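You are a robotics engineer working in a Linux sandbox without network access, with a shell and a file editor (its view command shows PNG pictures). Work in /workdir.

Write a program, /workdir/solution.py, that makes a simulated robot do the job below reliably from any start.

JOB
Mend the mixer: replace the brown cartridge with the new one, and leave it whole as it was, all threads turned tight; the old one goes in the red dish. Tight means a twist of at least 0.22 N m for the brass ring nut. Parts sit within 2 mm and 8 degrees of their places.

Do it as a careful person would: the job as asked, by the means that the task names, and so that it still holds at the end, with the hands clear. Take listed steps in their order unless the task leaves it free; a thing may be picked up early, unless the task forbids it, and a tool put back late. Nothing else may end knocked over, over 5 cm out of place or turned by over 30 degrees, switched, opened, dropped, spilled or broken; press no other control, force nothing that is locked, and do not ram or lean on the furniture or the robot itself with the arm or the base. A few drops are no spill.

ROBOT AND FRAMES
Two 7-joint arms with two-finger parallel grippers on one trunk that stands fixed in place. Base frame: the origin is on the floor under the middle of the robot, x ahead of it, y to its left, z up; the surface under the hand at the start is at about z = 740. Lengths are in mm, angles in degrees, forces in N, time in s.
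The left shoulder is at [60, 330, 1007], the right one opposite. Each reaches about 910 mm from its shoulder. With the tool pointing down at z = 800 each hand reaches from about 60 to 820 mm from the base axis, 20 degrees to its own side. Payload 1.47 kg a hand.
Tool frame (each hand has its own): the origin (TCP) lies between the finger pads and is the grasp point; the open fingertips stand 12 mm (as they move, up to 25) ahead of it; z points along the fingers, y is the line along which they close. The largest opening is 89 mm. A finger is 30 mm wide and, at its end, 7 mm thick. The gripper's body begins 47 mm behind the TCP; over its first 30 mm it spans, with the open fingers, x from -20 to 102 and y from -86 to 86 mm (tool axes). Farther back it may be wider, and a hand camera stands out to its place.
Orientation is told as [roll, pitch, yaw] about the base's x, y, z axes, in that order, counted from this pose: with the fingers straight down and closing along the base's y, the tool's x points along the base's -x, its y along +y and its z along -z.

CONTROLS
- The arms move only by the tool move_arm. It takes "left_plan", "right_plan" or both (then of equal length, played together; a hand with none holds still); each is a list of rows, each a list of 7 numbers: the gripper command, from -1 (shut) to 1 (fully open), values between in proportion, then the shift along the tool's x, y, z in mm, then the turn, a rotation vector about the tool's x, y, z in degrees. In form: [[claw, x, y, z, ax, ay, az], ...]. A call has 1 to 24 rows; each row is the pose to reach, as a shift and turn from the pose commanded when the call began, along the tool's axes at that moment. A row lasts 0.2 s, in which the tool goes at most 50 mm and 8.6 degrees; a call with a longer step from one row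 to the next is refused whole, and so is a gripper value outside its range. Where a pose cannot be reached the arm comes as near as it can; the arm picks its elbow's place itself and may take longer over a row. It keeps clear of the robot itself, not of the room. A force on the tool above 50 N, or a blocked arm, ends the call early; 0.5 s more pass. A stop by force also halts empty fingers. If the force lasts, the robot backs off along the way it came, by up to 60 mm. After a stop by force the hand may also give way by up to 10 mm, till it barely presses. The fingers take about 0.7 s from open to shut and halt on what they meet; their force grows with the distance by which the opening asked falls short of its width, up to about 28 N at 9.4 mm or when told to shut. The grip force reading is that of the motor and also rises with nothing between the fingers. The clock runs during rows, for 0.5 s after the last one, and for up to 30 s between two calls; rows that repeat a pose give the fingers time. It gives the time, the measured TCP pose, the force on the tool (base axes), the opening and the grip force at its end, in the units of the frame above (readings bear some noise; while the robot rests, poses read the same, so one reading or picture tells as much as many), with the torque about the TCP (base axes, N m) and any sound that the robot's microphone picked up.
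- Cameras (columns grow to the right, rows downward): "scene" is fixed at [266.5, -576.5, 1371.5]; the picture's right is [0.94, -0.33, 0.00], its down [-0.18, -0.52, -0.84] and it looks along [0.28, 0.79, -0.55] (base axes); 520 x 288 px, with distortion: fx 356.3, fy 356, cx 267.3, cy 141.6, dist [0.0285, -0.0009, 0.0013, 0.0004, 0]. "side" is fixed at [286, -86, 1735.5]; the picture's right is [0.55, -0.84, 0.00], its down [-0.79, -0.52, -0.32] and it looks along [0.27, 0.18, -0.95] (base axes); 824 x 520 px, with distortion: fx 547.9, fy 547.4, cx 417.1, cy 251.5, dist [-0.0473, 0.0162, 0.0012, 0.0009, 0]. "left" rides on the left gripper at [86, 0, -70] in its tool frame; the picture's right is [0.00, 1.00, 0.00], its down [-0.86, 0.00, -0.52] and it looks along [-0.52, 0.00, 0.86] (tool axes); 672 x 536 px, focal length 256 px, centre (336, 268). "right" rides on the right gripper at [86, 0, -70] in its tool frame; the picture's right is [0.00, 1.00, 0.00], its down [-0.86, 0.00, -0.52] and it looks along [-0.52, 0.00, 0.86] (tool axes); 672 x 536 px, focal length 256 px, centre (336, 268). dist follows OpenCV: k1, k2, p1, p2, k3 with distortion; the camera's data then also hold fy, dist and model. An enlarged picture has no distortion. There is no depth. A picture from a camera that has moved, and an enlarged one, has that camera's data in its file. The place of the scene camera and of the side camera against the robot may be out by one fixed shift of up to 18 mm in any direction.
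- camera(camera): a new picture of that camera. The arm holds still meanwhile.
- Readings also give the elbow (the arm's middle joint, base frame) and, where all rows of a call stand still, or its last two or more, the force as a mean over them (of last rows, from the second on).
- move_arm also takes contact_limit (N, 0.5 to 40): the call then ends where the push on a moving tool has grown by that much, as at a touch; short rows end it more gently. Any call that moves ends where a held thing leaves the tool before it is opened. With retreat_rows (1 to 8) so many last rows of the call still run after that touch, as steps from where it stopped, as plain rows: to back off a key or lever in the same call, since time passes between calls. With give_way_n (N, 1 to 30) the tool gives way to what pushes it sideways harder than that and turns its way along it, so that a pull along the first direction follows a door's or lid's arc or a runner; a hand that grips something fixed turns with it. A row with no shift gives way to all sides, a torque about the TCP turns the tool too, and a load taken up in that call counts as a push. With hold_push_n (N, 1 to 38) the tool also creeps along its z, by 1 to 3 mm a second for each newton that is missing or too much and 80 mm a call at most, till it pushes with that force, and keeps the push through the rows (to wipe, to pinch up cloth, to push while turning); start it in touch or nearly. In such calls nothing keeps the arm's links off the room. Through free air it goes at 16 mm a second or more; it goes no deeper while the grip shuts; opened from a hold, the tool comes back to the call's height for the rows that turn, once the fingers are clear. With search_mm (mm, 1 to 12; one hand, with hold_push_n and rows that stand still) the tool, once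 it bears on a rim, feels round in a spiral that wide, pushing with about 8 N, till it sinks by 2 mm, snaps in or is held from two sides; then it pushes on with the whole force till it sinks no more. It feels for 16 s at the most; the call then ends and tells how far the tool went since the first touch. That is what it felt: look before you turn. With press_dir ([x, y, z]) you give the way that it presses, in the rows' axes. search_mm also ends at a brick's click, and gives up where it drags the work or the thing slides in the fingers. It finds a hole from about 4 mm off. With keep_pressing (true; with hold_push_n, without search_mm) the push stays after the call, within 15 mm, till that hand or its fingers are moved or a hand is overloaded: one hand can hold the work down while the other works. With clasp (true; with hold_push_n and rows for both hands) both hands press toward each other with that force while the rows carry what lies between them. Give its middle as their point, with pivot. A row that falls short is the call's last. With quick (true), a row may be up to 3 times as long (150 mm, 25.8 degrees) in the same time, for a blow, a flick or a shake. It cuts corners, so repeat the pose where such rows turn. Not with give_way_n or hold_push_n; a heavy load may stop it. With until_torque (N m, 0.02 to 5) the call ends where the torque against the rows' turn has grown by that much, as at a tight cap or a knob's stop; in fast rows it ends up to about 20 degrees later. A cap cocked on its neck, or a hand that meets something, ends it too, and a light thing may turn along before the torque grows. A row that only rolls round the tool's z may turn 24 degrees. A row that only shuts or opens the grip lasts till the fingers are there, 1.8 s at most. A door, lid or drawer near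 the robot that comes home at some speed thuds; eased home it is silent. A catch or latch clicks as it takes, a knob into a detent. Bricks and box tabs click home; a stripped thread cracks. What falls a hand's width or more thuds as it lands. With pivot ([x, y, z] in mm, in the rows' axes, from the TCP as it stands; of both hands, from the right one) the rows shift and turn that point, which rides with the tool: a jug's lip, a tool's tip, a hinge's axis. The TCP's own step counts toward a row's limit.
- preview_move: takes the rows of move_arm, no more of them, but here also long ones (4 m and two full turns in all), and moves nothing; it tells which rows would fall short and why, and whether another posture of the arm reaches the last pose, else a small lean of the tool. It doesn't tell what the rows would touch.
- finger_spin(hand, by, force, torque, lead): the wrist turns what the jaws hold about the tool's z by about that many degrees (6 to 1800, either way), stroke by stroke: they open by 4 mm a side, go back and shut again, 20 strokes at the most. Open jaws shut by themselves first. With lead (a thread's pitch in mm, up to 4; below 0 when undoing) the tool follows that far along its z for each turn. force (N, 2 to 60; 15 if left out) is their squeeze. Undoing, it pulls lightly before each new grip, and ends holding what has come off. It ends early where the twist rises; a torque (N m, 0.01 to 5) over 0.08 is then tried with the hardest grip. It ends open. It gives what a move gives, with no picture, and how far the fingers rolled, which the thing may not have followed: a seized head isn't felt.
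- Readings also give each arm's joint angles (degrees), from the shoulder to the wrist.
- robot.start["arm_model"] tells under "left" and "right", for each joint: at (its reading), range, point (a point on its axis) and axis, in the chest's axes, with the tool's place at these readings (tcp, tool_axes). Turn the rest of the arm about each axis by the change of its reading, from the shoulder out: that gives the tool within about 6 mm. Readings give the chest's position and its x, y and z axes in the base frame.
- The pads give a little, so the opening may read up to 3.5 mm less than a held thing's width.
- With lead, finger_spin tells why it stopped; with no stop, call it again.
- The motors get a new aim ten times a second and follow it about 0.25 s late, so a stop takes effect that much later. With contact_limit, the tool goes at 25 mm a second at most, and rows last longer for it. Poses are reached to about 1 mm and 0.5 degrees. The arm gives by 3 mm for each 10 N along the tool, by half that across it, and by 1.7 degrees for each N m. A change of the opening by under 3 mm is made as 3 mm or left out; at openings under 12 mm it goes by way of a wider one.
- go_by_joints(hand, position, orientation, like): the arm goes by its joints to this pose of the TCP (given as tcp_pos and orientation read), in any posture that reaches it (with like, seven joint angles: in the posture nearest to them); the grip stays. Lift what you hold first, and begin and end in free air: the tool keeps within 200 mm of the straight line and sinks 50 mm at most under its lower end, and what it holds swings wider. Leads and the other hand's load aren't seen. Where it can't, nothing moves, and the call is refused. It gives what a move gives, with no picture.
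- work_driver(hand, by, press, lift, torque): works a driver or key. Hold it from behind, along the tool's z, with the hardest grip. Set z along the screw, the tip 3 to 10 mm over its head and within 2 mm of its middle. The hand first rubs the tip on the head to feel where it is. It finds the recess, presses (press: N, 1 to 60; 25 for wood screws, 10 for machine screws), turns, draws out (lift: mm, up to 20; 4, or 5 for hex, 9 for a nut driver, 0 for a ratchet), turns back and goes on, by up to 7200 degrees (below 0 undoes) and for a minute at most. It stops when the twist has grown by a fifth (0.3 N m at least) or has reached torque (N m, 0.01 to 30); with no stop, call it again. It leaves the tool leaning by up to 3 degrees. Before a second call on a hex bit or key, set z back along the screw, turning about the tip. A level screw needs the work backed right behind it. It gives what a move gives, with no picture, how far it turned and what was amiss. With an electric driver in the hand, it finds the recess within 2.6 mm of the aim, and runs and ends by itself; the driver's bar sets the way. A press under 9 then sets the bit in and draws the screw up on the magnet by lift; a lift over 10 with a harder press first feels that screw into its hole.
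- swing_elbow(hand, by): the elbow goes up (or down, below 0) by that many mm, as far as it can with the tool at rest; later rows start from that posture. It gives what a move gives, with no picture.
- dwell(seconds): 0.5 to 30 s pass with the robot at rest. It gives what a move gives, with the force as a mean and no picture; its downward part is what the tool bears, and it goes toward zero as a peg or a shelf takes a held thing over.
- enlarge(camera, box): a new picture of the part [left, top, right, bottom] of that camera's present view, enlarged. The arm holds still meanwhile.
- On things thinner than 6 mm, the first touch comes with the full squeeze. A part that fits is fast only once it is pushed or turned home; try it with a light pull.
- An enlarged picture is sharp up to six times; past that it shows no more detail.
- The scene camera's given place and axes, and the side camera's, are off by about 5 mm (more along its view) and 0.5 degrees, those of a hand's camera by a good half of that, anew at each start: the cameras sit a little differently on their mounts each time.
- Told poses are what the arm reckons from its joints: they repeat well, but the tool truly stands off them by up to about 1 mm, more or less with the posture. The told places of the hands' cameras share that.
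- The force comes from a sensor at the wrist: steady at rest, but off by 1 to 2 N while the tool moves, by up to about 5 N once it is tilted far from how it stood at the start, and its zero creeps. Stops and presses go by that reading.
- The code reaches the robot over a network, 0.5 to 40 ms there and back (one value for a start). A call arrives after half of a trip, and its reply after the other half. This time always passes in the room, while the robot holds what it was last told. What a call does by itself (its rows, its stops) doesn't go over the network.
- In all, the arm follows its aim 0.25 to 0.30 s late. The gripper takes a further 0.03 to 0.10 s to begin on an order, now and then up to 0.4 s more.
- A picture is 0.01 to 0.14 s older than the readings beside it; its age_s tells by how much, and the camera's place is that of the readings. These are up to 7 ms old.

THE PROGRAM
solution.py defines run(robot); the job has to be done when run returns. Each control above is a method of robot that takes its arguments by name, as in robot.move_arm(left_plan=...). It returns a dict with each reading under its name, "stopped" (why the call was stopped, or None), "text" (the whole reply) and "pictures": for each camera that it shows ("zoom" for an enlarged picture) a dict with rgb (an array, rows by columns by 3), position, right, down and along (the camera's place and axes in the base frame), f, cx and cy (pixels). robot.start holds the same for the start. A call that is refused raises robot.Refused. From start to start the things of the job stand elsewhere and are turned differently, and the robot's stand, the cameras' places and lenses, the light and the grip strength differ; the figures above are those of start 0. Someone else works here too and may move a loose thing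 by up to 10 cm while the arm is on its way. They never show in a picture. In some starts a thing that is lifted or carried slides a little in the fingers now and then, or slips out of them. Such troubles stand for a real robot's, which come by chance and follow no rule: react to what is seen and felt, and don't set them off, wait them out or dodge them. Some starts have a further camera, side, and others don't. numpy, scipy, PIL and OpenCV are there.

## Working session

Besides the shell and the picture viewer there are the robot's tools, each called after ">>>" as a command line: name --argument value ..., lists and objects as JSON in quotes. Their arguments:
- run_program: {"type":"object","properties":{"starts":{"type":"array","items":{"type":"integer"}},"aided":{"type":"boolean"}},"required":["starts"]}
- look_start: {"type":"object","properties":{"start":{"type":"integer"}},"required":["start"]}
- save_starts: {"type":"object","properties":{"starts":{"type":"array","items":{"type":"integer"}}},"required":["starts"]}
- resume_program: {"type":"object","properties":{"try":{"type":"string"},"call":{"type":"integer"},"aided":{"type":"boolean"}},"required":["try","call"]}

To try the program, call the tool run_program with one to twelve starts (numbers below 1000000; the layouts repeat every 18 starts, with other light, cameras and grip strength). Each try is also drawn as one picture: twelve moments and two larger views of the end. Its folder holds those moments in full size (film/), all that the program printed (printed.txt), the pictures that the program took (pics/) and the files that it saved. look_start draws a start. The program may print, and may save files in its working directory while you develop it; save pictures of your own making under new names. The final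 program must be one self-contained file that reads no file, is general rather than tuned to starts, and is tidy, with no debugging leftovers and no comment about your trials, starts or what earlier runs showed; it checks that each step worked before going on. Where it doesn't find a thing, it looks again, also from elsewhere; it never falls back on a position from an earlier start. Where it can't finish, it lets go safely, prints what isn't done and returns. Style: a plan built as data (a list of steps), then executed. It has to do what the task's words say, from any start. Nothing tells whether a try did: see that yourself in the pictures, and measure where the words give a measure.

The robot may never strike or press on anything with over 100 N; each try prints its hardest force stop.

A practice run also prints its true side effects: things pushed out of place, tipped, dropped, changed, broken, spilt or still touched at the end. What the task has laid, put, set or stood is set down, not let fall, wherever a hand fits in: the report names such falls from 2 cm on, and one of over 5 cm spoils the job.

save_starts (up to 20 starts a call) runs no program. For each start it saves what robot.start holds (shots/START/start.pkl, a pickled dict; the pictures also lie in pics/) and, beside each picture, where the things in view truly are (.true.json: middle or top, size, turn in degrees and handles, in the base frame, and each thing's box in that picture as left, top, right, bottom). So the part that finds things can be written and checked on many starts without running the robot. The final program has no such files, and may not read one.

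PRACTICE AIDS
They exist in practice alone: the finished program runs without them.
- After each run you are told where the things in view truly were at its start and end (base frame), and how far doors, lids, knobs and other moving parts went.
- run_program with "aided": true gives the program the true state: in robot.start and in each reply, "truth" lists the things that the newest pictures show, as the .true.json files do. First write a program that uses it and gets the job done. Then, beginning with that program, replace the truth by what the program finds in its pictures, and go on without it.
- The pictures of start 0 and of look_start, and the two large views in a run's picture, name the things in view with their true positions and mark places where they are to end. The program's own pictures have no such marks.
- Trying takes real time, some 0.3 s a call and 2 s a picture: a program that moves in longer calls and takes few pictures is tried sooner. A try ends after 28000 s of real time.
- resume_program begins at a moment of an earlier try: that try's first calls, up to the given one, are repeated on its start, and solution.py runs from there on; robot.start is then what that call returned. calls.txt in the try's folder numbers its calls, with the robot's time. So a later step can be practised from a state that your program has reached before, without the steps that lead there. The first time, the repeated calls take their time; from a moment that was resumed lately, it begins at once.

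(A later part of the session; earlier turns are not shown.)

```bash
cd /workdir; cat src/f_room.py src/g1_scout.py
```

```text
# ---------------------------------------------------------------- the room

@dataclass
class Prism:
    """A rounded rectangle that is solid from the floor up to its top."""
    frame: np.ndarray
    x0: float
    x1: float
    half_width: float
    radius: float
    top: float

    def aside(self, points):
        x, y, _ = np.moveaxis(apply(inverse(self.frame), points), -1, 0)
        along, across = np.maximum(self.x0 - x, x - self.x1), np.abs(y) - self.half_width
        return np.hypot(np.maximum(along, 0), np.maximum(across, 0)) - self.radius

    def gap(self, points):
        return np.maximum(self.aside(points), points[..., 2] - self.top)


def carried(frames, points):
    """The points in the room for each of the frames that they ride on."""
    return np.einsum('nij,pj->npi', frames[:, :3, :3], points) + frames[:, None, :3, 3]


class Room:
    """Where the things are."""

    def __init__(self):
        self.board = self.tap = self.dish = None
        self.parts = {'lever': Part('lever', LEVER_KIND),
                      'dome': Part('dome', DOME_KIND),
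                      'nut': Part('ring nut', NUT_KIND),
                      'old': Part('old cartridge', CARTRIDGE_KIND),
                      'new': Part('new cartridge', CARTRIDGE_KIND, blue=True)}

    def over_tap(self, frame):
        return frame is not None and apart(frame, self.tap) < 6 and attitude(frame) == STANDING

    def stack(self):
        """The parts on the tap, from the bottom up."""
        return sorted((part for part in self.parts.values() if self.over_tap(part.pose)),
                      key=lambda part: part.kind.seat)

    def move_tap(self, frame):
        for part in self.stack():
            part.pose = frame @ inverse(self.tap) @ part.pose
        self.tap = frame

    def in_dish(self, part):
        if part.pose is None:
            return False
        x, y, _ = apply(inverse(self.dish) @ part.pose, (0, 0, 20))
        return abs(x) < 34 and abs(y) < 24

    def surfaces(self):
        """What a part can stand on, from the bottom up."""
        found = [Prism(self.board, -105, 105, 270, 0, BOARD), Prism(self.tap, -60, 100, 60, 0, BLOCK_TOP)]
        if self.dish is not None:
            found.insert(1, Prism(self.dish, -50, 50, 40, 0, self.dish[2, 3] + DISH_FLOOR - BOARD))
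        return found

    def floor(self, points):
        heights = np.full(np.shape(points)[:-1], TABLE)
        for surface in self.surfaces():
            heights = np.where(surface.aside(points) <= 0, surface.top, heights)
        return heights

    def settled(self, kind, frame):
        """The pose in which a part comes to rest when it is let go in this one."""
        foot = kind.footing(frame)
        return raised(foot, self.floor(place_of(foot)) - foot[2, 3]) @ kind.resting(attitude(frame))

    def floor_gap(self, points):
        """How far the points are from the table, the other surfaces and the tap's rim."""
        gaps = [surface.gap(points) for surface in self.surfaces() + [Prism(self.tap, 0, 0, 0, 25, RIM)]]
        return np.minimum.reduce(gaps + [points[..., 2] - TABLE]) - 0.5

    def things(self, without, at_tap):
        found = [Prism(self.tap, 20, 105, 0, 14, RIM - 15), Prism(self.tap, -60, 100, 60, 0, BLOCK_TOP - 5)]
        if not at_tap:
            found.append(Prism(self.tap, 0, 0, 0, 26, RIM))
        if self.dish is not None:
            for yaw, half, out in ((0, 54, 44), (90, 44, 54), (180, 54, 44), (270, 44, 54)):
                wall = self.dish @ pose(yaw=yaw) @ pose((0, out, 0))
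                found.append(Prism(wall, -half, half, 0, 1, self.dish[2, 3] + 22))
        for part in self.parts.values():
            if part is without or part.pose is None or at_tap and self.over_tap(part.pose):
                continue
            foot = part.kind.footing(part.pose)
            for x0, x1, radius, z0, z1 in part.kind.bulk:
                if attitude(part.pose) == LYING:
                    found.append(Prism(foot, z0 + 8, z1 - 8, 0, radius + 2, part.pose[2, 3] + radius))
                else:
                    found.append(Prism(foot, x0, x1, 0, radius, foot[2, 3] + z1))
        return found

    def vacant(self, points, without):
        return np.all([thing.gap(points) > 5 for thing in self.things(without, False)], axis=0)

    def leaflet_gap(self, points):
        """The leaflet leans back; it stands behind the board and behind every loose part."""
        back = inverse(self.tap)
        foot = min([-150] + [apply(back @ part.pose, part_points(part.kind))[:, 0].min()
                             for part in self.parts.values() if part.pose is not None])
        return (apply(back, points)[..., 0] - foot) * 0.87 + (points[..., 2] - TABLE) * 0.5

    def thing_gap(self, points, without=None, at_tap=False):
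        """How far the points are from everything that must not be touched, less a margin."""
        gaps = [thing.gap(points) for thing in self.things(without, at_tap)]
        return np.minimum.reduce(gaps + [self.leaflet_gap(points)]) - 5

    def gaps(self, tools, points, without=None):
        """The room that is left round points that ride on the hand, for each of its poses."""
        points = carried(np.array(tools), points)
        return np.minimum(self.floor_gap(points), self.thing_gap(points, without)).min(-1)

    def free_spots(self, part, frames):
        """The frames at which the part would be clear of the rest, as (cost, frame), best first."""
        frames = np.array(frames)
        gaps = self.thing_gap(carried(frames, part_points(part.kind)) * (1, 1, 0) + (0, 0, BOARD), part).min(-1)
        spots = [(max(45 - gap, 0) + 0.05 * apart(frame, self.tap), frame)
                 for gap, frame in zip(gaps, frames) if gap > 10]
        return sorted(spots, key=lambda spot: spot[0])


# ---------------------------------------------------------------- moving and looking

SPREAD = 22.0             # how much wider than a part the jaws open,
NARROW_SPREAD = 9.0       # and how much where other things stand close by
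LIFT = 35.0               # how high a part is lifted off the table before it is carried
LOWEST_VIEW = 42.0        # a camera that is nearer to the table than this cannot tell distances on it
MOUNT_SLACK = 16.0        # how far a hand camera may sit from its place, along its view
SHOVE = 30.0              # how far a part is pushed out of a tight place
SHOVE_LEANS = list(itertools.product((0, -10), (0, -20, 20)))
DOT_VIEWS = [((0, 0, 83), 25), ((0, 0, 83), 115), ((0, 0, 83), 205), ((0, 0, 83), 295),
             ((-60, 40, 123), 205), ((-60, 40, 123), 115)]


def fit_mount(sightings, dots, mount):
    """The camera's pose on the hand, near mount, and the dots' shift that agree best with the dots' pixels."""
    def misses(values):
        found = []
        for view, pixels in sightings:
            view.mount = moved(mount, values[:3], values[3:6])
            found.append((view.project(dots + np.c_[values[6:].reshape(2, 2), (0, 0)]) - pixels) / view.scale(dots[0]))
        return np.r_[np.ravel(found) / 0.2, values[:3] / 2.5, values[3:6] / 0.3]

    fit = least_squares(misses, np.zeros(10), loss='soft_l1', f_scale=2)
    return moved(mount, fit.x[:3], fit.x[3:6]), fit.x[6:].reshape(2, 2).mean(0), np.abs(fit.fun).max()


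class Scout:
    """Brings the hands where they are wanted and finds things with their cameras."""

    def __init__(self, robot):
        self.robot = robot
        self.left, self.right = self.arms = Arm(robot, 'left'), Arm(robot, 'right')
        self.active = self.left
        self.room = Room()

    def bulk(self, arm, *openings):
        points = hand_points(arm.opening, *openings)
        return np.vstack([points, apply(arm.hold, part_points(arm.held.kind))]) if arm.held else points

    def route(self, arm, goal, points):
        """The corners of the lowest way up, across and down that is clear of everything."""
        start, end = arm.stance(arm.aim, arm.wrist), arm.stance(goal)
        if self.room.tap is None:
            return [start, end]
        least = self.room.gaps([arm.aim, goal], points, arm.held).min()
        ways = []
        lowest = np.median([start[2], end[2], CRUISE]) if max(start[2], end[2]) > CRUISE else max(start[2], end[2])
        for height, inward in itertools.product(lowest + np.arange(0, 200, 20), (0, 90)):
            up, down = (np.r_[stance[:2], height, stance[3:]] for stance in (start, end))
            middle = (up + down) / 2
            middle[:3] -= level(arm.bearing(middle), inward)
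            corners = [start, up, middle, down, end]
            gaps = [self.room.gaps([arm.aim] * (leg == 0) + arm.sweep(*corners[leg:leg + 2], 12, 6), points, arm.held)
                    for leg in range(4)]
            across = min(gaps[1].min(), gaps[2].min())
            ways.append((min(across - 10, min(gaps[0].min(), gaps[3].min()) - min(least, 0) + 2), corners))
            if ways[-1][0] >= 0:
                break
        spare, corners = best(ways)
        if spare < -10:
            raise Trouble('there is no clear way for the hand')
        return corners

    def travel(self, arm, goal, opening=None):
        """Go to the goal through free air; the other hand makes room first."""
        other = self.right if arm is self.left else self.left
        if goal is not arm.rest and apart(other.aim, other.rest) > 20:
            self.travel(other, other.rest)
        if goal is not arm.rest and arm.wound_up and not arm.held:
            self.unwind(arm)
        self.active = arm
        corners = self.route(arm, goal, self.bulk(arm, opening or arm.opening))
        if opening:
            arm.claw = 2 * opening / MAX_OPENING - 1
        legs = [arm.sweep(start, end, 36, 7.5) for start, end in zip(corners, corners[1:])
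                if np.abs(end - start).max() > 0.05]
        stopped = arm.play([tool for leg in legs for tool in leg + leg[-1:]] or [goal])
        self.check_hold(arm)
        if stopped:
            raise Trouble(f'the {arm.side} hand was stopped on its way')
        if differ(arm.tool, goal, 2.5, 1.2):
            arm.settle(goal)
        if differ(arm.tool, goal, 3, 2):
            arm.aim, arm.full_stretch = arm.tool, arm.full_stretch - 3
            if goal is not arm.rest:
                self.unwind(arm)
            raise Trouble(f'the {arm.side} hand fell short')

    def unwind(self, arm):
        self.travel(arm, arm.rest)
        arm.unfold()

    def check_hold(self, arm):
        """Notice a part that has left the fingers."""
        if arm.held and not arm.holds():
            arm.grip(0)
            if arm.opening < 5:
                part, arm.held = arm.held, None
                part.last_place = place_of(arm.tool @ arm.hold)
                raise Trouble(f'the {part.name} slipped out of the fingers')

    def lookout(self, point, wrist, arms):
        """An arm, and a pose from which its camera sees the point past the fingers."""
        points = hand_points(MAX_OPENING)
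        for arm in arms:
            outward = level(arm.bearing(point) - 90)
            tools = [moved(arm.upright(point, wrist), turn=outward * lean) @ pose((0, 0, -distance))
                     for lean in range(0, 41, 8) for distance in (190, 230)]
            for tool, strain, gap in zip(tools, arm.strain(np.array(tools)), self.room.gaps(tools, points)):
                if np.isfinite(strain) and gap > 15:
                    return arm, tool
        return None

    def overviews(self, places, arms=None):
        """Arms that look at the places, each from several sides in turn, nearest guesses first."""
        sides = (30, 120, 300, 210)
        order = sorted(itertools.product(range(len(places)), range(len(sides))), key=sum)
        for place, side in order:
            point = np.r_[places[place][:2], BOARD + 20]
            found = self.lookout(point, sides[side], arms or self.arms)
            if found:
                self.travel(*found, MAX_OPENING)
                yield found[0], point

    def round_the_tap(self):
        return list(apply(self.room.tap, [(-20, 160, 0), (20, -160, 0), (140, 0, 0), (0, 320, 0)]))

    def find_work(self):
        """Find the board, which tells about where the tap is."""
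        views = [arm.view(self.robot.start['pictures'][arm.side]) for arm in self.arms]
        score, board = best(find_board(view) for view in views)
        for arm in (self.right, self.left):
            arm.unfold()
        for place in ((450, 150, 1130), (450, -50, 1130), (450, 350, 1130), (600, 150, 1080)):
            if score > SURE:
                break
            self.travel(self.left, self.left.upright(place, 25))
            score, board = find_board(self.left.look())
        if score < SURE:
            raise Trouble('the work board is not to be seen')
        room = self.room
        room.board, room.tap = board, board @ pose((-22, 0, RIM - BOARD))
        for key in ('lever', 'dome', 'nut', 'old'):
            room.parts[key].pose = raised(room.tap, room.parts[key].kind.seat)

    def find_tap(self, arm, slack=0):
        """Find the tap's block from some way off; with slack, its size tells how far back the camera sits."""
        for _ in self.overviews([place_of(self.room.tap)], [arm]):
            view = arm.look()
            score, frame = find_flat(view, BLOCK, self.room.tap, 120, 24, slack)
            if score > 0.65:
                ahead = (RIM - frame[2, 3]) / view.camera[2, 2]
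                arm.mount = arm.mount @ pose((0, 0, ahead))
                return self.room.move_tap(moved(frame, view.camera[:3, 2] * ahead))
        raise Trouble('the tap is not to be seen')

    def sight_tap(self):
        """Find the tap with each camera; the job can do without the right one's sight of it."""
        with contextlib.suppress(Trouble):
            self.find_tap(self.right, MOUNT_SLACK)
        self.find_tap(self.left, MOUNT_SLACK)

    def hover(self, shift, wrist):
        """Hold the open left hand at this shift from the tap's mouth."""
        arm = self.left
        self.travel(arm, arm.within_reach(arm.upright(place_of(self.room.tap) + shift, wrist)), MAX_OPENING)

    def calibrate(self):
        """Measure how the left camera sits on its hand, from several views of the lever's dots."""
        arm, room, lever = self.left, self.room, self.room.parts['lever']
        sightings, mount = [], arm.mount
        for shift, wrist in DOT_VIEWS:
            self.hover(shift, wrist)
            view = arm.look_closely(apply(lever.pose, (0, 0, 26)), 36)
            score, frame = find_seated(view, LEVER, lever.pose, 360, rise=4, reach=12)
            if score > SURE:
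                frame = view.refine(DOT_RINGS, frame, (5, 5, 0.01, 0.01, 0.01, 5), reaches=(1, 0.7, 0.5, 0.5))
                sightings.append((view, view.project(apply(frame, DOTS))))
                arm.mount, shift, worst = fit_mount(sightings, apply(lever.pose, DOTS), mount)
                room.move_tap(moved(room.tap, (*shift, 0)))
        if len(sightings) < 4 or worst > 4:
            arm.mount = mount
            self.find_tap(arm, MOUNT_SLACK)
            raise Trouble('the views of the lever do not agree')

    def inspect_tap(self):
        """Measure the tap and the part that is uppermost on it, from above and with an empty hand."""
        arm, room = self.left, self.room
        top = room.stack()[-1] if room.stack() else None
        for wrist in (25, 25, 115, 205):
            self.hover((0, 0, 83), wrist)
            score, block = find_flat(arm.look(), BLOCK, room.tap, 12, 6)
            if score < SURE:
                self.find_tap(arm)
                continue
            room.move_tap(block)
            view = arm.look_closely(place_of(room.tap) + (0, 0, 28 if top else 0), 38)
            score, frame = find_on_tap(view, top, room.tap)
            if score > 0.6 and apart(frame, arm.tool) < 5:
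                room.move_tap(pose((*frame[:2, 3], RIM), heading(block)))
                if top:
                    top.pose = frame
                return view
        if top:
            top.pose, top.last_place = None, place_of(room.tap)
        raise Trouble(f'the {top.name if top else "mouth"} is not seen in its place on the tap')

    def see(self, arm, part, guess):
        """A close look for a part at a guessed pose, or for a ring the other way round; gives a score and a pose."""
        view = arm.look_closely(apply(guess, (0, 0, part.kind.height / 2)), 52)
        hits = [find_part(view, part, guess)]
        if hits[0][0] < CERTAIN and part.kind.attitudes > UPSIDE_DOWN:
            hits.append(find_part(view, part, guess @ part.kind.resting(UPSIDE_DOWN)))
        return best(hits)

    def confirm(self, arm, part):
        """Whether the part is about where it should be; if not, it counts as missing."""
        score, frame = self.see(arm, part, part.pose)
        part.last_place, part.pose = place_of(part.pose), frame if score > LIKELY else None
        return score > LIKELY

    def locate(self, part):
        """Search for the part if it is missing."""
        room = self.room
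        if part.pose is not None:
            return
        places = self.round_the_tap()
        if part.last_place is not None:
            places.insert(0, part.last_place)
            if part.last_place[2] > RIM - 45 and self.fell_on_tap(part):
                return
        for arm, point in self.overviews(places):
            score, frame = self.search(arm, part, point)
            if SURE < score <= CERTAIN:
                looks = itertools.islice(self.overviews([place_of(frame) + (70, 0, 0), place_of(frame)]), 3)
                hits = [self.see(other, part, frame) for other, _ in looks]
                score, frame = best(hits) if hits and np.mean([hit[0] for hit in hits]) > LIKELY else (0, None)
            if score > SURE:
                part.pose = frame
                return
        raise Trouble(f'the {part.name} is not to be seen')

    def search(self, arm, part, point):
        """The best match for the part round the point that the arm looks at."""
        view, hits = arm.look(), []
        for how in (STANDING, LYING)[:part.kind.attitudes]:
            for guess in candidates(view, part, how, point, self.room):
                hits.append(self.see(arm, part, guess))
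                if hits[-1][0] > CERTAIN:
                    return hits[-1]
        return best(hits)

    def fell_on_tap(self, part):
        part.pose = raised(self.room.tap, part.kind.rest)
        try:
            self.inspect_tap()
        except Trouble:
            part.pose = None
        return part.pose is not None

    def see_dish(self, arm):
        score, frame = find_dish(arm.look(), self.room.board)
        if score > SURE:
            self.room.dish = frame
        return score > SURE

    def locate_dish(self):
        last = [] if self.room.dish is None else [place_of(self.room.dish)]
        if not any(self.see_dish(arm) for arm, _ in self.overviews(last + self.round_the_tap())):
            raise Trouble('the red dish is not to be seen')
```

```bash
cd /workdir; cat src/g2_hand.py
```

```text
# ---------------------------------------------------------------- taking and setting down

def lying_grips(kind):
    """Widths and fingertip frames for a lying part: round its body, or clear of its foot so as to stand it up."""
    for lean, roll in itertools.product(span(57, 3), span(24, 6)):
        (cos, sin, _), (upright, aslant, _) = level(lean), level(abs(roll))
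        for width, gap in ((kind.width, 3.5), (2 * kind.radius, 3.5), (2 * kind.radius, 10)):
            corner = (kind.radius - gap - (width / 2 + 12) * aslant) / upright
            depth = corner - 15 * abs(sin)
            middle = kind.lowest + 9 if width == kind.width else kind.bulk[0][4] / 2
            along = kind.lowest + 1 + 15 * cos if width == kind.width else middle - depth * sin / cos
            overlap = (middle - along) * sin + depth * cos
            if corner > 4 and overlap > -1 and (lean >= 0 or width > kind.width):
                for spin in (0, 180):
                    yield width, pose((0, 0, kind.radius), roll=roll) @ pose((along, 0, -depth), pitch=lean), spin


def standing_grips(kind, least):
    for lean, spin in itertools.product(span(32 if kind is CARTRIDGE_KIND else 24, 4), kind.spins):
        height = max(kind.tips, kind.lowest + 15 * abs(math.sin(math.radians(lean))), least)
        yield kind.width, pose((0, 0, height), spin, lean), 180


def slanting_grips(kind):
    """Grips with one corner of the fingertips at the foot of a ring's wall, from which it can be tipped over."""
    for lean, spin, camera in itertools.product(range(33, 58, 3), kind.spins, (0, 180)):
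        yield kind.width, pose((0, 0, kind.lowest + 1), spin, lean) @ pose((-15, 0, 0)), camera


def grasps(kind, frame):
    """The ways to take a part: for each width between the jaws, the hand's poses over the part's footing."""
    if attitude(frame) == LYING:
        grips = lying_grips(kind)
    elif attitude(frame) == UPSIDE_DOWN:
        grips = itertools.chain(standing_grips(kind, 0), slanting_grips(kind))
    else:
        grips = standing_grips(kind, RIM + 2.5 - frame[2, 3] if kind is NUT_KIND and frame[2, 3] > RIM - 20 else 0)
    found = {}
    for width, tips, spin in grips:
        found.setdefault(width, []).append(tips @ tool_pose((0, 0, fingertip(width)), spin))
    return {width: np.array(ways) for width, ways in found.items()}


@dataclass
class Move:
    cost: float
    arm: Arm
    width: float
    hold: np.ndarray
    target: np.ndarray
    spread: float = SPREAD


class Handler(Scout):
    """Takes parts and sets them down.  Targets are lists of (cost, pose of the part)."""

    def strain(self, arm, tools, leeway=0.0):
        """The arm's strain in these poses and a little above them."""
        worst = np.maximum(arm.strain(tools, leeway), arm.strain(raised(tools, 50), leeway))
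        return worst + 0.02 * arm.posture(tools)[1]

    def crowding(self, tools, part, width, at, spread=SPREAD):
        """How tight it is for the hand to take or leave the part; infinite where it does not fit."""
        points = carried(tools, hand_points(width, width + spread))
        gap = self.room.thing_gap(points, part, self.room.over_tap(at)).min(-1)
        fits = (gap >= -2) & (self.room.floor_gap(points).min(-1) >= 0)
        return np.where(fits, np.interp(gap, [-2, 3, 15], [40, 12, 0]) + SPREAD - spread, np.inf)

    def easiest(self, arm, part, width, starts, holds, costs, targets, leeway=0.0):
        """The move that brings the part from one of the hand's starts to a target with the least effort."""
        if not len(holds) or not targets:
            return None
        frames = np.array([frame for _, frame in targets])
        tools = (frames[None] @ inverse(holds)[:, None]).reshape(-1, 4, 4)
        costs = np.add.outer(costs, [cost for cost, _ in targets]).ravel() + self.strain(arm, tools, leeway)
        costs += 0.1 * np.abs(arm.winding(tools) - np.repeat(arm.winding(starts), len(frames)))
        lowest = (tools[:, 2, :3] @ hand_corners(width).T).min(1) + tools[:, 2, 3] + leeway
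        costs[lowest < np.tile(self.room.floor(frames[:, :3, 3]), len(holds))] = np.inf
        order, move = np.argsort(costs), None
        for batch in np.array_split(order[:2400], 60):
            if not len(batch) or costs[batch[0]] >= (move.cost if move else np.inf):
                break
            total = costs[batch] + self.crowding(raised(tools[batch], leeway), part, width, frames[0])
            if total.min() < (move.cost if move else np.inf):
                hold, target = divmod(batch[total.argmin()], len(frames))
                move = Move(total.min(), arm, width, holds[hold], frames[target])
        return move

    def choose(self, part, targets):
        """The easiest way to bring the part to a target in one go; only the left hand works on the tap."""
        room, moves = self.room, []
        on_tap = room.over_tap(part.pose) or any(room.over_tap(frame) for _, frame in targets)
        if on_tap and attitude(part.pose) != STANDING:
            return None
        choices = grasps(part.kind, part.pose).items()
        for arm, (width, ways) in itertools.product(self.arms[:1 if on_tap else 2], choices):
            tools = part.kind.footing(part.pose) @ ways
            tools = tools[np.isfinite(self.strain(arm, tools))]
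            for spread in (SPREAD, NARROW_SPREAD):
                costs = self.strain(arm, tools) + self.crowding(tools, part, width, part.pose, spread)
                starts, costs = tools[np.isfinite(costs)], costs[np.isfinite(costs)] + 10 * (arm is self.right)
                move = self.easiest(arm, part, width, starts, inverse(starts) @ part.pose, costs, targets)
                if move:
                    moves.append(replace(move, spread=spread))
        return min(moves, key=lambda move: move.cost, default=None)

    def best_target(self, arm, targets):
        """The easiest move to a target for the part as it is held now."""
        return self.easiest(arm, arm.held, arm.width, arm.tool[None], arm.hold[None], [0], targets, leeway=3.5)

    def board_places(self):
        return apply(self.room.board, grid(span(75, 25), span(237.5, 25), [0]))

    def parking(self, part):
        """Targets on the board where the left hand can take the part again from straight above."""
        places = [place for place in self.board_places()
                  if np.isfinite(self.strain(self.left, self.left.upright(place + (0, 0, 65), 180)))]
        if part.kind is LEVER_KIND:
            frames = [pose(place, yaw) for place in places for yaw in range(0, 360, 15)]
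            return self.room.free_spots(part, frames)[:300]
        spots = self.room.free_spots(part, [pose(place) for place in places])[:16]
        return [(cost, frame @ pose(yaw=yaw)) for cost, frame in spots for yaw in range(0, 360, 20)]

    def as_held(self, arm):
        """Targets on the board for the held part, turned just as it is."""
        frame = arm.tool @ arm.hold
        frame = moved(frame, (*-frame[:2, 3], -apply(arm.tool, self.bulk(arm))[:, 2].min()))
        spots = self.room.free_spots(arm.held, [moved(frame, place) for place in self.board_places()])
        return [(cost + 200, spot) for cost, spot in spots]

    def turning_places(self, part, how):
        """Targets on the board, in this attitude, where the part can be taken so as to tip it up."""
        kind, room = part.kind, self.room
        centred = kind.centred(how)
        frames = [pose(place, yaw) @ centred for place in self.board_places()[::3]
                  for yaw in (range(0, 360, 20) if how == LYING else [0])]
        frames = [frame for frame in frames if (room.floor(apply(frame, [(0, 0, -8), (0, 0, 38)])) == BOARD).all()]
        ways = grasps(kind, centred)[kind.width]
        ways = ways[(lean_of(ways) > 42) & (np.abs(ways[:, 2, 1]) < 0.01)]
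        targets = []
        for cost, frame in room.free_spots(part, frames)[:150]:
            tools = kind.footing(frame) @ ways
            tools = tools[np.isfinite(self.strain(self.left, tools))]
            effort = self.strain(self.left, tools) + self.crowding(tools, part, kind.width, frame)
            if np.isfinite(effort).any() and differ(frame, part.pose, 20, 15):
                targets.append((cost + effort.min(), frame))
        if attitude(part.pose) == LYING:
            return targets
        return [(cost, frame @ pose(yaw=spin)) for cost, frame in sorted(targets, key=lambda target: target[0])[:16]
                for spin in kind.spins]

    def stopovers(self, part):
        """What can be moved where to make the part easier to take: the part itself, or its neighbours."""
        yield part, self.parking(part)
        for how in range(LYING, attitude(part.pose) + 1):
            yield part, self.turning_places(part, how)
        loose = [other for other in self.room.parts.values() if other is not part and other.pose is not None
                 and not self.room.over_tap(other.pose) and apart(other.pose, part.pose) < 130]
        for other in sorted(loose, key=lambda other: apart(other.pose, part.pose)):
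            yield other, [place for place in self.parking(other) if apart(place[1], other.pose) > 40]

    def make_ready(self, part, targets):
        """Rearrange things until one move can bring the part to a target; gives that move."""
        for _ in range(8):
            self.locate(part)
            move = self.choose(part, targets(part))
            if move:
                return move
            for thing, places in self.stopovers(part):
                move = self.choose(thing, places)
                if move:
                    if self.pick(thing, move):
                        self.put(move.arm, lambda _: places)
                    self.locate(thing)
                    break
            else:
                self.shove(part)
        raise Trouble(f'the {part.name} cannot be brought into a good position')

    def shoves(self, part):
        """Ways to push a part toward the open with one finger, as (merit, (arm, the hand's start and end)))."""
        room, kind, points = self.room, part.kind, hand_points(MAX_OPENING)
        body = apply(part.pose, part_points(replace(kind, bulk=kind.bulk[:1])))
        foot = np.r_[body.mean(0)[:2], kind.footing(part.pose)[2, 3]]
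        steps = [surface for surface in room.surfaces() if surface.top > foot[2] + 6]
        for yaw in range(0, 360, 10):
            shifts = np.outer((0, 0.3, 0.6, 1), level(yaw, SHOVE))
            track = (apply(part.pose, part_points(kind)) + shifts[:, None]) * (1, 1, 0) + (0, 0, BOARD)
            gaps = np.min([room.thing_gap(track, part)] + [step.aside(track) + 10 for step in steps], axis=(0, 2))
            if gaps[-1] < gaps.max() or np.ptp(room.floor(foot + 1.4 * shifts)) > 0:
                continue
            finger = pose(foot + level(yaw, min((body - foot) @ level(yaw)) - 4) + (0, 0, 11), yaw)
            for arm, spin, aside, (pitch, roll) in itertools.product(self.arms, (90, -90), (-10, 0, 10), SHOVE_LEANS):
                start = (finger @ pose((0, aside, 0), 0, pitch, roll)
                         @ tool_pose((MAX_OPENING / 2, 0, fingertip(MAX_OPENING)), spin))
                tools = np.array([start, moved(start, shifts[-1])])
                if np.isfinite(self.strain(arm, tools)).all():
                    clear = min(room.gaps(tools[:1], points)[0], room.gaps(tools[1:], points, part)[0], -1.5)
                    if clear > -3.5:
                        yield gaps[-1] + 5 * clear - 0.2 * (lean_of(start) + abs(aside)), (arm, tools)

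    def shove(self, part):
        """Push a part out of a place where the jaws do not fit round it."""
        way = None if self.room.over_tap(part.pose) else best(self.shoves(part))[1]
        if way is None:
            raise Trouble(f'no hand can get at the {part.name}')
        (arm, (start, end)), thought, rise = way, part.pose, self.rise(part)
        self.travel(arm, raised(start, rise), MAX_OPENING)
        if self.confirm(arm, part) and not differ(thought, part.pose, 4, 9):
            arm.settle(moved(raised(start, rise), place_of(part.pose - thought)))
            if not arm.touch(raised(arm.aim, -rise), 4, 4):
                arm.touch(moved(arm.aim, place_of(end - start)), 6, 4)
            arm.line(raised(arm.aim, rise))
            part.pose = None

    def fetch(self, part, targets):
        """Take the part so that it can go to one of its targets; gives the arm that holds it."""
        for _ in range(5):
            move = self.make_ready(part, targets)
            if self.pick(part, move):
                return move.arm
        raise Trouble(f'the {part.name} does not keep its place')

    def pick(self, part, move):
        """Take and lift the part; False if it turns out not to be where it was thought to be."""
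        arm, kind, room = move.arm, part.kind, self.room
        on_tap, thought = room.over_tap(part.pose), part.pose
        rise = self.rise(part)

        def grasp():
            return part.pose @ inverse(move.hold)

        def as_thought():
            if on_tap or (arm.tool @ arm.mount)[2, 3] < kind.footing(thought)[2, 3] + LOWEST_VIEW:
                return True
            return self.confirm(arm, part) and not differ(thought, part.pose, 8, 9)

        if on_tap:
            self.inspect_tap()
        self.travel(arm, raised(grasp(), rise), move.width + move.spread)
        if not as_thought():
            return False
        arm.settle(raised(grasp(), rise), 1.2)
        if arm.touch(grasp(), 5, 5) or not as_thought():
            arm.line(raised(arm.aim, rise))
            return False
        arm.settle(grasp())
        self.take_hold(arm, part, move.width)
        if on_tap and kind is NUT_KIND:
            self.unscrew(part)
        self.lift(arm, part, RIM + kind.clear + 8 - part.pose[2, 3] if on_tap else LIFT)
        return True

    def take_hold(self, arm, part, width):
        arm.width = width
        arm.grip(0)
        if not arm.holds():
            self.let_go(arm, part)
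            if not self.room.over_tap(part.pose):
                part.pose = None
            raise Trouble(f'the jaws missed the {part.name}')

    def rise(self, part):
        """How far over its grasp the hand is clear of the part."""
        if self.room.over_tap(part.pose):
            return RIM + 58 - max(part.pose[2, 3] + part.kind.tips, RIM + 2.5)
        return 13 + 2 * part.kind.radius if attitude(part.pose) == LYING else 14 + part.kind.height - part.kind.tips

    def lift(self, arm, part, height):
        arm.model = part.kind.seen_as(part.pose)
        arm.held, arm.hold, part.pose = part, inverse(arm.tool) @ part.pose, None
        top = arm.within_reach(raised(arm.aim, height))
        for _ in range(4):
            stopped = arm.touch(top, part.kind.pull, 4)
            self.check_hold(arm)
            if not stopped:
                return self.look_in_hand(arm)
        self.release(arm)
        raise Trouble(f'the {part.name} does not come free')

    def look_in_hand(self, arm):
        """See how the part sits in the fingers; tells whether it was seen."""
        expected = arm.tool @ arm.hold
        view = arm.look_closely(apply(expected, (0, 0, arm.model.height * 0.6)), 45)
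        score, frame = find_in_hand(view, arm.model, expected)
        if score > LIKELY:
            arm.hold = inverse(arm.tool) @ frame
        return score > LIKELY

    def lower(self, arm, tool, enough):
        """Lower the held part until it bears; gives the height by which it stays over the tool pose."""
        for _ in range(6):
            before = arm.tool[2, 3]
            arm.touch(raised(arm.aim, tool[2, 3] - 11 - arm.aim[2, 3]), 3, 2.5)
            self.check_hold(arm)
            short = arm.tool[2, 3] - tool[2, 3]
            if short < enough or before - arm.tool[2, 3] < 0.7:
                break
        return short

    def let_go(self, arm, part):
        arm.grip(arm.width + SPREAD)
        arm.aim = arm.tool
        arm.line(arm.within_reach(raised(arm.aim, self.rise(part))), 20)

    def release(self, arm, frame=None):
        part, arm.held = arm.held, None
        part.pose = arm.tool @ arm.hold if frame is None else frame
        self.let_go(arm, part)

    def put(self, arm, targets, watch=lambda arm: None):
        """Set the held part down at the easiest of its targets; watch looks at the place on arrival."""
        part, refused, target = arm.held, [], None
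        for _ in range(6):
            places = [place for place in targets(part) if all(apart(place[1], other) > 30 for other in refused)]
            near = [place for place in places if target is not None and not differ(place[1], target, 6, 10)]
            move = self.best_target(arm, near)
            if move:
                tool = move.target @ inverse(arm.hold)
                arm.line(raised(tool, LIFT))
                if -10.5 < self.lower(arm, tool, 4) < 4:
                    self.release(arm, self.room.settled(part.kind, move.target))
                    return self.confirm(arm, part)
                arm.line(raised(tool, LIFT), 10)
                refused.append(target)
                continue
            move = self.best_target(arm, places)
            if not move:
                break
            target = move.target
            self.travel(arm, raised(target @ inverse(arm.hold), LIFT))
            self.look_in_hand(arm)
            watch(arm)
        raise Trouble(f'the {part.name} cannot be set down where it should go')

    def nut_grasp(self, nut, wrist):
        """The left hand on two opposite corners of the nut, with the wrist turned about that far."""
        tips = max(nut.pose[2, 3] + nut.kind.tips, RIM + 2.5)
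        tool = self.left.upright((*nut.pose[:2, 3], tips + fingertip(nut.kind.width)), wrist)
        return moved(tool, turn=(0, 0, wrap(heading(nut.pose) - heading(tool), nut.kind.period)))

    def regrip_nut(self, nut, wrist):
        """Open, turn the wrist back and shut again; gives the twist that is read with open jaws."""
        arm, goal = self.left, self.nut_grasp(nut, wrist)
        start, end = arm.stance(arm.aim, arm.wrist), arm.stance(goal)
        arm.grip(nut.kind.width + 14)
        arm.roll(end[5] - start[5], goal[2, 3] - arm.aim[2, 3], 20)
        arm.line(goal)
        arm.settle(goal)
        idle = arm.twist
        self.take_hold(arm, nut, nut.kind.width)
        return idle

    def turn_nut(self, nut, angle, step, **limits):
        """Turn the nut counter-clockwise, following its thread; tells why the turn stopped early, if it did."""
        arm, before = self.left, heading(self.left.tool)
        stopped = arm.roll(angle, THREAD_PITCH * angle / 360, step, **limits)
        turned = angle / 2 + wrap(heading(arm.tool) - before - angle / 2)
        height = np.clip(nut.pose[2, 3] + THREAD_PITCH * turned / 360, RIM + nut.kind.seat, RIM + nut.kind.rest)
        nut.pose = pose((*nut.pose[:2, 3], height), heading(nut.pose) + turned)
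        return stopped

    def unscrew(self, nut):
        """Turn the nut, stroke by stroke, until it follows a light pull."""
        arm = self.left
        for _ in range(8):
            if nut.pose[2, 3] > RIM + nut.kind.rest - 1.5:
                low, before = arm.aim, arm.tool[2, 3]
                arm.line(raised(low, 3.5))
                if arm.tool[2, 3] - before > 2.1:
                    nut.pose = raised(nut.pose, arm.tool[2, 3] - before)
                    return
                arm.line(low)
            self.regrip_nut(nut, 30)
            self.turn_nut(nut, 20, 5)
            self.turn_nut(nut, 280, 14)
        self.let_go(arm, nut)
        raise Trouble(f'the {nut.name} does not come off its thread')
```

```bash
cd /workdir; cat src/h_job.py; cat t38.py; cat devlog.py; cat mock.py
```

```text
# ---------------------------------------------------------------- the job

TIGHT = 0.34              # N m, with a margin over what the job asks for
SNAP_FORCE = 30.0
GIVE = 0.22               # mm for each N by which a pressing hand yields sideways
PAST_STEM = 28.0          # at this opening the fingertips bear on the dome, either side of the stem
NUDGES = [(0, 0, 0), (0, 0, 0)] + [(*level(angle, radius)[:2], turn) for radius in (0.6, 1.2)
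                                   for angle, turn in zip(range(0, 720, 120), (0, 2.5, -2.5) * 2)]


class Job(Handler):
    """The steps of the job.  Each can be run again after a mishap and then does what is left of it."""

    def seat(self, part):
        """The part's target on the tap; the lever goes the way that the stem is turned."""
        room = self.room
        along = room.parts['new'].pose if part.kind is LEVER_KIND else room.tap
        return [(0, pose(place_of(room.tap) + (0, 0, part.kind.rest), heading(along)))]

    def dish_places(self, _):
        shifts = grid(span(10, 10), span(5, 5), [DISH_FLOOR - BOARD])
        return [(2 * math.hypot(*shift[:2]), self.room.dish @ pose(shift, yaw))
                for shift in shifts for yaw in range(0, 360, 10)]

    def stand_ready(self, part):
        self.make_ready(part, self.seat)

    def take_off(self, part):
        self.locate(part)
        if self.room.over_tap(part.pose):
            self.put(self.fetch(part, self.parking), self.parking)
            self.locate(part)

    def discard(self, part):
        for _ in range(3):
            self.locate(part)
            if not self.room.over_tap(part.pose):
                self.locate_dish()
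                if not self.confirm(self.active, part):
                    continue
                if self.room.in_dish(part):
                    return
            self.put(self.fetch(part, self.dish_places), self.dish_places, self.see_dish)
        raise Trouble(f'the {part.name} is not in the dish')

    def fit(self, part):
        """Put the part on the tap, as far as it goes without force."""
        self.locate(part)
        if not self.room.over_tap(part.pose):
            view = self.inspect_tap()
            if part.kind is LEVER_KIND:
                self.measure_stem(view)
            self.insert(self.fetch(part, self.seat))
        self.inspect_tap()

    def measure_stem(self, view):
        cartridge = self.room.parts['new']
        score, frame = find_seated(view, STEM, cartridge.pose, 90)
        if score > SURE and abs(wrap(heading(frame) - heading(self.room.tap))) < 6:
            cartridge.pose = frame

    def insert(self, arm):
        part, kind, room = arm.held, arm.held.kind, self.room
        seat = self.seat(part)[0][1]

        def over(height, nudge=(0, 0, 0)):
            return moved(seat, (*nudge[:2], height - kind.rest), (0, 0, nudge[2])) @ inverse(arm.hold)

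        def check_fit():
            if not self.best_target(arm, [(0, seat)]):
                raise Trouble(f'the {part.name} has slid too far in the fingers')

        check_fit()
        self.travel(arm, over(kind.clear + 8))
        self.look_in_hand(arm)
        check_fit()
        score, block = find_flat(arm.look(), BLOCK, room.tap, 100, 15)
        if score > 0.65 and apart(block, room.tap) > 4:
            raise Trouble('the tap has been moved')
        arm.settle(over(kind.clear + 8), 1.2)
        blocked = arm.touch(over(kind.gate), 5, 4)
        for nudge in [] if blocked else NUDGES:
            self.check_hold(arm)
            arm.line(over(kind.gate, nudge))
            arm.settle(over(kind.gate, nudge), 0.5)
            short = self.lower(arm, over(kind.rest), 2.2)
            if short < -8:
                break
            if short < 2.2:
                return self.release(arm, seat)
            arm.touch(raised(arm.aim, over(kind.gate)[2, 3] - arm.aim[2, 3]), kind.pull, 3)
            self.look_in_hand(arm)
        self.check_hold(arm)
        part.pose = arm.tool @ arm.hold
        self.lift(arm, part, RIM + kind.clear + 8 - part.pose[2, 3])
        raise Trouble(f'the {part.name} does not go onto the tap')

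    def screw_on(self, nut):
        self.fit(nut)
        arm, start = self.left, self.nut_grasp(nut, 330)
        self.travel(arm, arm.within_reach(raised(start, self.rise(nut))), nut.kind.width + SPREAD)
        tight = not arm.touch(start, 5, 5) and any(self.tighten(nut) for _ in range(7))
        self.let_go(arm, nut)
        self.inspect_tap()
        if not tight or nut.pose[2, 3] > RIM + nut.kind.seat + 2.5:
            self.take_off(nut)
            raise Trouble(f'the {nut.name} did not run down its thread')

    def tighten(self, nut):
        """One stroke of the wrist, slow once the nut begins to bear; tells whether it is tight."""
        arm = self.left
        idle = self.regrip_nut(nut, 330)
        creeping, twists = 0, [0.0] * 8
        while (left := arm.posture(arm.aim)[1] - 25) > 2:
            if creeping or max(twists[-3:]) > 0.14:
                creeping = max(creeping - 1, 0)
                self.turn_nut(nut, -1.5, 1.5)
            elif self.turn_nut(nut, -min(left, 105), 4.5, until_torque=0.12):
                creeping = 12
            twists.append(arm.twist - idle)
            if np.mean(twists[-3:]) > TIGHT or np.mean(twists[-8:]) > TIGHT - 0.06:
                return True
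        return False

    def snap_on(self, part):
        """Put a cover on and press it home with the fingertips."""
        self.fit(part)
        arm = self.left
        arm.grip(PAST_STEM if part.kind is DOME_KIND else 0)
        home = RIM + part.kind.seat + part.kind.height + fingertip(arm.opening)
        above = moved(arm.aim, (*(part.pose - arm.tool)[:2, 3], 0))
        arm.line(above)
        idle, arm.heard = arm.force, ''
        arm.touch(raised(above, home - 4 - above[2, 3]), 3, 2.5)
        for _ in range(14):
            *sideways, push = arm.force - idle
            if 'snap' in arm.heard or push > SNAP_FORCE:
                break
            arm.line(moved(arm.aim, (*np.clip(GIVE * np.array(sideways), -1, 1), -2.5)))
        pressed = 'snap' in arm.heard or push > SNAP_FORCE and arm.tool[2, 3] < home + 1.5
        arm.line(above, 10)
        part.pose = raised(part.pose, RIM + part.kind.seat - part.pose[2, 3])
        self.inspect_tap()
        if not pressed or arm.heard.rfind('pop') > arm.heard.rfind('snap'):
            self.take_off(part)
            raise Trouble(f'the {part.name} did not snap home')

    def free_hands(self):
        """Set down whatever a hand still holds."""
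        for arm in self.arms:
            if arm.held:
                self.put(arm, lambda part: self.parking(part) + self.as_held(arm))

    def withdraw(self):
        for arm in self.arms:
            self.travel(arm, arm.rest, MAX_OPENING)

    def carry_out(self, step):
        """Run a step until it works; gives what went wrong last if it never does."""
        for _ in range(step.tries):
            try:
                self.free_hands()
                step.action(self, *(self.room.parts[key] for key in step.parts))
                return None
            except (Trouble, self.robot.Refused) as trouble:
                print(f'{step.words}: {trouble}')
                reason = trouble
        return reason


@dataclass
class Step:
    words: str
    action: callable
    parts: tuple = ()
    tries: int = 6


PLAN = [
    Step('find the work board', Job.find_work, tries=2),
    Step('find the tap', Job.sight_tap, tries=2),
    Step('measure how the left camera sits', Job.calibrate, tries=3),
    Step('find the red dish', Job.locate_dish, tries=2),
    Step('stand the new cartridge ready', Job.stand_ready, ('new',)),
    Step('pull off the lever', Job.take_off, ('lever',)),
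    Step('pull off the dome', Job.take_off, ('dome',)),
    Step('unscrew the ring nut', Job.take_off, ('nut',)),
    Step('put the old cartridge in the dish', Job.discard, ('old',)),
    Step('set the new cartridge in', Job.fit, ('new',)),
    Step('screw the ring nut tight', Job.screw_on, ('nut',)),
    Step('snap the dome on', Job.snap_on, ('dome',)),
    Step('snap the lever on', Job.snap_on, ('lever',)),
    Step('see that the old cartridge is in the dish', Job.discard, ('old',)),
]
LAST_STEP = Step('take the hands away', Job.withdraw, tries=3)


def run(robot):
    job = Job(robot)
    for number, step in enumerate(PLAN):
        if job.carry_out(step):
            print('Not done: ' + '; '.join(step.words for step in PLAN[number:]) + '.')
            break
    else:
        print('The mixer is mended and the old cartridge is in the dish.')
    job.carry_out(LAST_STEP)
# where can a dropped, standing part be taken? static test of the first move
exec(open('mock.py').read().split("if __name__")[0])
key=sys.argv[1];rng=np.random.default_rng(int(sys.argv[2]));res=[]
for k in range(int(sys.argv[3])):
    st=int(rng.choice([0,1,2,3,5,6,7,9,10,11,12,13,14,15,16]));M=Mock(st);job=Job(M);R=job.room;R.tap,R.board,R.dish=M.tap,M.board,M.dish
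    for kk in ('dome','nut','new'): R.parts[kk].pose=raised(R.tap,R.parts[kk].kind.seat)
    part=R.parts[key];part.pose=None
    while True:
        f=pose((place_of(R.tap)+level(rng.uniform(0,360),rng.uniform(60,220)))*(1,1,0),rng.uniform(0,360))
        fl=R.floor(apply(f,level(np.arange(0,360,45),15)));f[2,3]=fl[0];P=apply(f,part_points(part.kind))
        if np.ptp(fl)==0 and min(t.gap(P).min() for t in R.things(part,False))>1 and R.floor_gap(P).min()>-1: break
    part.pose=f
    how='direct' if job.choose(part,job.seat(part)) else 'park' if job.choose(part,job.parking(part)) else 'shove' if best(job.shoves(part))[1] else 'FAIL'
    res.append(how)
    if how=='FAIL' or k==0 and 0: print(st,np.round(M.tap[:2,3]),np.round(place_of(f)-place_of(R.tap))[:2],f[2,3],'dist %.0f'%np.linalg.norm((place_of(f)-job.left.shoulder)[:2]),'handle vs bearing %.0f'%wrap(heading(f)-job.left.bearing(place_of(f))),flush=True)
import collections;print(collections.Counter(res))

import pickle as _pickle, time as _time
_T = []
_S = {'depth': 0, 'spy': None}
def _note(text):
    spy = _S['spy']
    _T.append('%4d %6.1f %s%s' % (len(spy.log) - 1, spy.t, '  ' * _S['depth'], text))
def _fmt(x):
    if isinstance(x, np.ndarray) and x.shape == (4, 4):
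        if -0.9999 < x[2, 2] < -0.3 or x[2, 2] < -0.3 and x[2, 3] > 775: return 'T' + str(np.round(x[:3, 3], 1).tolist() + np.round(tool_angles(x), 1).tolist())
        return 'P' + str(np.round(x[:3, 3], 1).tolist() + [round(axis_heading(x) if attitude(x) == LYING else heading(x), 1), round(tilt(x), 1)])
    if isinstance(x, np.ndarray): return str(np.round(x, 1).tolist()) if x.size < 7 else 'arr'
    if isinstance(x, (float, np.floating)): return '%.2f' % x
    if isinstance(x, Part): return x.name
    if isinstance(x, Arm): return x.side
    if isinstance(x, Step): return x.words
    if isinstance(x, Move): return 'Move(%.0f %s hold %s -> %s)' % (x.cost, x.arm.side, _fmt(inverse(x.hold)), _fmt(x.target))
    if isinstance(x, tuple): return '(' + ', '.join(map(_fmt, x)) + ')'
    if isinstance(x, list): return 'list%d' % len(x)
    if isinstance(x, Shape): return next((k for k, v in globals().items() if v is x), 'shape')
    if isinstance(x, (int, str, bool, np.bool_)) or x is None: return str(x)[:60]
    return ''
def _wrap(fn, name, enter):
    def call(*a, **k):
        head = name + '(' + ', '.join(filter(None, map(_fmt, a))) + ')'
        t0 = _time.process_time()
        if enter: _note(head); _S['depth'] += 1
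        try: out = fn(*a, **k)
        except Exception as e:
            _S['depth'] -= enter; _note('!! %s: %r' % (name, e)); raise
        _S['depth'] -= enter
        dt = _time.process_time() - t0
        extra = ''
        if name == 'look_in_hand': extra = ' hold ' + _fmt(inverse(a[1].hold))
        if name in ('settle', 'touch', 'grip', 'lower', 'turn_nut', 'travel', 'regrip_nut'):
            arm = a[0] if isinstance(a[0], Arm) else a[1] if isinstance(a[1], Arm) else a[0].left
            extra = ' at %s w %.1f F %s tw %.2f %s' % (_fmt(arm.tool), arm.opening, arm.reading[arm.side + '_ft_force'], arm.twist, arm.heard)
        if not enter or out is not None or extra: _note((head if not enter else '= ' + name) + ' -> ' + _fmt(out) + extra + (' cpu %.1f' % dt if dt > 2 and not enter else ''))
        return out
    return call
for _n in 'find_board find_dish find_flat find_part find_on_tap find_in_hand candidates fit_mount'.split():
    globals()[_n] = _wrap(globals()[_n], _n, 0)
for _c, _enter, _names in ((Job, 1, 'carry_out unwind shove pick put insert unscrew locate inspect_tap lift release'),
                           (Job, 0, 'choose travel look_in_hand lower turn_nut regrip_nut parking turning_places'), (Arm, 0, 'settle touch grip')):
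    for _n in _names.split(): setattr(_c, _n, _wrap(getattr(_c, _n), _n, _enter))
class _Spy:
    def __init__(s, robot):
        s._r = robot; s.start = robot.start; s.Refused = robot.Refused; s.log = [('start', {}, s._strip(robot.start))]; s.t = 0
    def _strip(s, rep):
        o = dict(rep)
        o['pictures'] = {c: {k: v for k, v in p.items() if k != 'rgb'} for c, p in rep.get('pictures', {}).items()}
        return o
    def __getattr__(s, name):
        fn = getattr(s._r, name)
        def call(**kw):
            rep = fn(**kw)
            s.log.append((name, kw, s._strip(rep))); s.t = rep.get('t', s.t)
            if rep.get('heard'): _note('HEARD ' + str(rep['heard']))
            if rep.get('stopped') and 'as much as was asked' not in rep['stopped']: _note('STOP ' + rep['stopped'][:110])
            return rep
        return call
_run = run
def run(robot):
    spy = _S['spy'] = _Spy(robot); _T.clear()
    try:
        _run(spy)
    finally:
        _pickle.dump(spy.log, open('log.pkl', 'wb'))
        open('trace.txt', 'w').write('\n'.join(_T) + '\n')
import os,sys,time
exec(open("lib.py").read())
G=globals()
class Refused(Exception): pass
class Mock:
    Refused=Refused
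    def __init__(s,st,new=None,dish=None):
        s.start=dict(common.start(st));T=common.truth(st);ax=T['chrome dome cover']['centre']
        s.tap=pose((ax[0],ax[1],RIM),180);s.board=s.tap@pose((22,0,BOARD-RIM))
        s.dish=pose((ax[0]-52,ax[1]-212,BOARD),0) if dish is None else dish
        R=Room();s.P={p.name:raised(s.tap,p.kind.seat) for p in R.parts.values()};s.K={p.name:p.kind for p in R.parts.values()}
        t=T['new cartridge'];c=np.array(t['centre'],float)
        if t['tilt']>45:
            a={4:0,8:5,17:-19}[st];s.P['new cartridge']=pose(c-level(a,38),a,90)@pose(yaw=100);s.P['new cartridge'][2,3]=TABLE+17.5
        else: s.P['new cartridge']=truth_frame(t)
        if new is not None: s.P['new cartridge']=new
        s.room=R;R.tap,R.board,R.dish=s.tap,s.board,s.dish
        s.arm={k:Arm(s,k) for k in('left','right')};s.cmd={k:a.tool for k,a in s.arm.items()};s.w={k:89. for k in s.arm};s.held={k:None for k in s.arm}
        s.wr={k:a.wrist for k,a in s.arm.items()};s.t=0;s.turned=0;s.notes=[];s.picks=0;s.push=0
    def rep(s,stopped=None,heard=None):
        r={'stopped':stopped,'t':s.t}
        if heard: r['heard']=heard
        for k in s.arm:
            r[k+'_tcp_pos']=place_of(s.cmd[k]).tolist();r[k+'_orientation']=tool_angles(s.cmd[k])[::-1].tolist();r[k+'_width']=s.w[k]
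            r[k+'_ft_force']=[0,0,0];r[k+'_ft_torque']=[0,0,max(0,-s.turned)*.03*(s.held[k] is not None and 'nut' in s.held[k][0])];r[k+'_joint angles']=[0]*6+[s.wr[k]-176]
        return r
    def move_arm(s,left_plan=None,right_plan=None,contact_limit=None,until_torque=None):
        k='left' if left_plan else 'right';rows=left_plan or right_plan;assert len(rows)<=24
        base=prev=s.cmd[k];s.t+=.5
        for r in rows:
            ch=moved(np.eye(4),r[1:4],r[4:]);g=base@ch;tb=turn_between(prev,g);a=np.linalg.norm(tb)
            if np.linalg.norm(place_of(g)-place_of(prev))>50 or a>(24 if abs(tb@g[:3,2])>a*.999 else 8.6): raise Refused(f'step {place_of(g)-place_of(prev)} {a}')
            s.t+=.2;st,w,b=s.arm[k].posture(g)
            if st>648 or b<30: s.notes.append(f'reach {k} {place_of(g)} {st:.0f} {b:.0f}')
            s.wr[k]+=wrap(w-s.wr[k])
            if not -2<s.wr[k]<358: s.notes.append(f'wrist {k} {s.wr[k]:.0f}')
            want=(r[0]+1)/2*89
            if s.held[k] and want>s.w[k]: s.held[k]=None
            if not s.held[k]:
                s.w[k]=want
                for n,F in s.P.items():
                    K=s.K[n]
                    if want<1 and np.linalg.norm(apply(F,(0,0,K.height*.42 if attitude(F) else K.tips))-apply(g,(0,0,24.5)))<(30 if attitude(F) else 19 if F[2,3]<790 else 9): s.held[k]=(n,inverse(g)@F);s.w[k]=2*K.radius if lies(F) and apply(inverse(F)@g,(0,0,24.5))[2]<30 else K.width;s.picks+='nut' not in n;break
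            if s.held[k]:
                n,h=s.held[k];F=g@h;K=s.K[n];on=apart(F,s.tap)<4
                if 'nut' in n and on and F[2,3]<RIM+1.5:
                    s.turned=min(1080,s.turned+wrap(heading(g)-heading(prev)))
                    if s.turned<1080 and g[2,3]>prev[2,3]+2: return s.rep()
                    if until_torque and s.turned<-4: s.cmd[k]=g;s.P[n]=F;return s.rep('torque as much as was asked')
                fl=RIM+K.rest if on else s.room.floor(place_of(F))+K.resting(attitude(F))[2,3]
                if contact_limit and F[2,3]<fl and g[2,3]<prev[2,3]:
                    s.cmd[k]=raised(g,fl-F[2,3]);s.P[n]=s.cmd[k]@h;return s.rep('as much as was asked')
                s.P[n]=F
            elif want<29 and g[2,3]<prev[2,3] and not contact_limit: return s.rep(heard='snap')
            s.cmd[k]=prev=g
        return s.rep()
    def go_by_joints(s,hand,position,orientation,like):
        s.cmd[hand]=tool_pose(position,*orientation[::-1]);s.wr[hand]=30;return s.rep()
    def camera(s,camera): return {'pictures':{camera:s.start['pictures'][camera]}}
    def enlarge(s,camera,box): return {'pictures':{'zoom':s.start['pictures'][camera]}}
M=None
def near(F,g,d=12,a=20): return np.linalg.norm(place_of(F)-place_of(g))<d
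def find_board(v): return .9,M.board
def find_dish(v,b): return .9,M.dish
def find_flat(v,*a): return .9,M.tap
def find_seated(v,sh,g,*a,**k): return .9,g
def find_on_tap(v,p,tap): return (.9,tap) if p is None else (.9*near(M.P[p.name],p.pose),M.P[p.name])
def find_part(v,p,g):
    F=M.P[p.name];K=p.kind
    if attitude(F): F=(K.footing(F) if lies(F) else pose(place_of(K.footing(F)),heading(K.footing(g))))@K.resting(attitude(F))
    return .9*near(F,g)*(attitude(F)==attitude(g)),F
def find_in_hand(v,k,e): return .9,e
def candidates(v,p,how,around,room): return [M.P[p.name]] if np.abs(place_of(M.P[p.name])-around)[:2].max()<210 else []
View.refine=lambda s,sh,f,*a,**k:f
exec(open('devlog.py').read())
SHOVED=[]
_shove=Job.shove
def shove(job,part):
    _,way=best(job.shoves(part));_shove(job,part)
    if part.pose is None and way:
        d=place_of(way[1][1]-way[1][0])*26/30;M.P[part.name]=moved(M.P[part.name],d);M.notes.insert(0,('shove',way[0].side,np.round(d[:2]).tolist()))
Job.shove=shove
def go(st,**k):
    global M
    M=Mock(st,**k);t0=time.time();os.chdir('/tmp')
    try: run(M)
    finally: os.chdir('/workdir')
    print(st,'t %.0f'%M.t,'cpu %.0f'%(time.time()-t0),'picks',M.picks,M.notes[:3],flush=True)
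if __name__=='__main__':
    for st in map(int,sys.argv[1:]): go(st)
```

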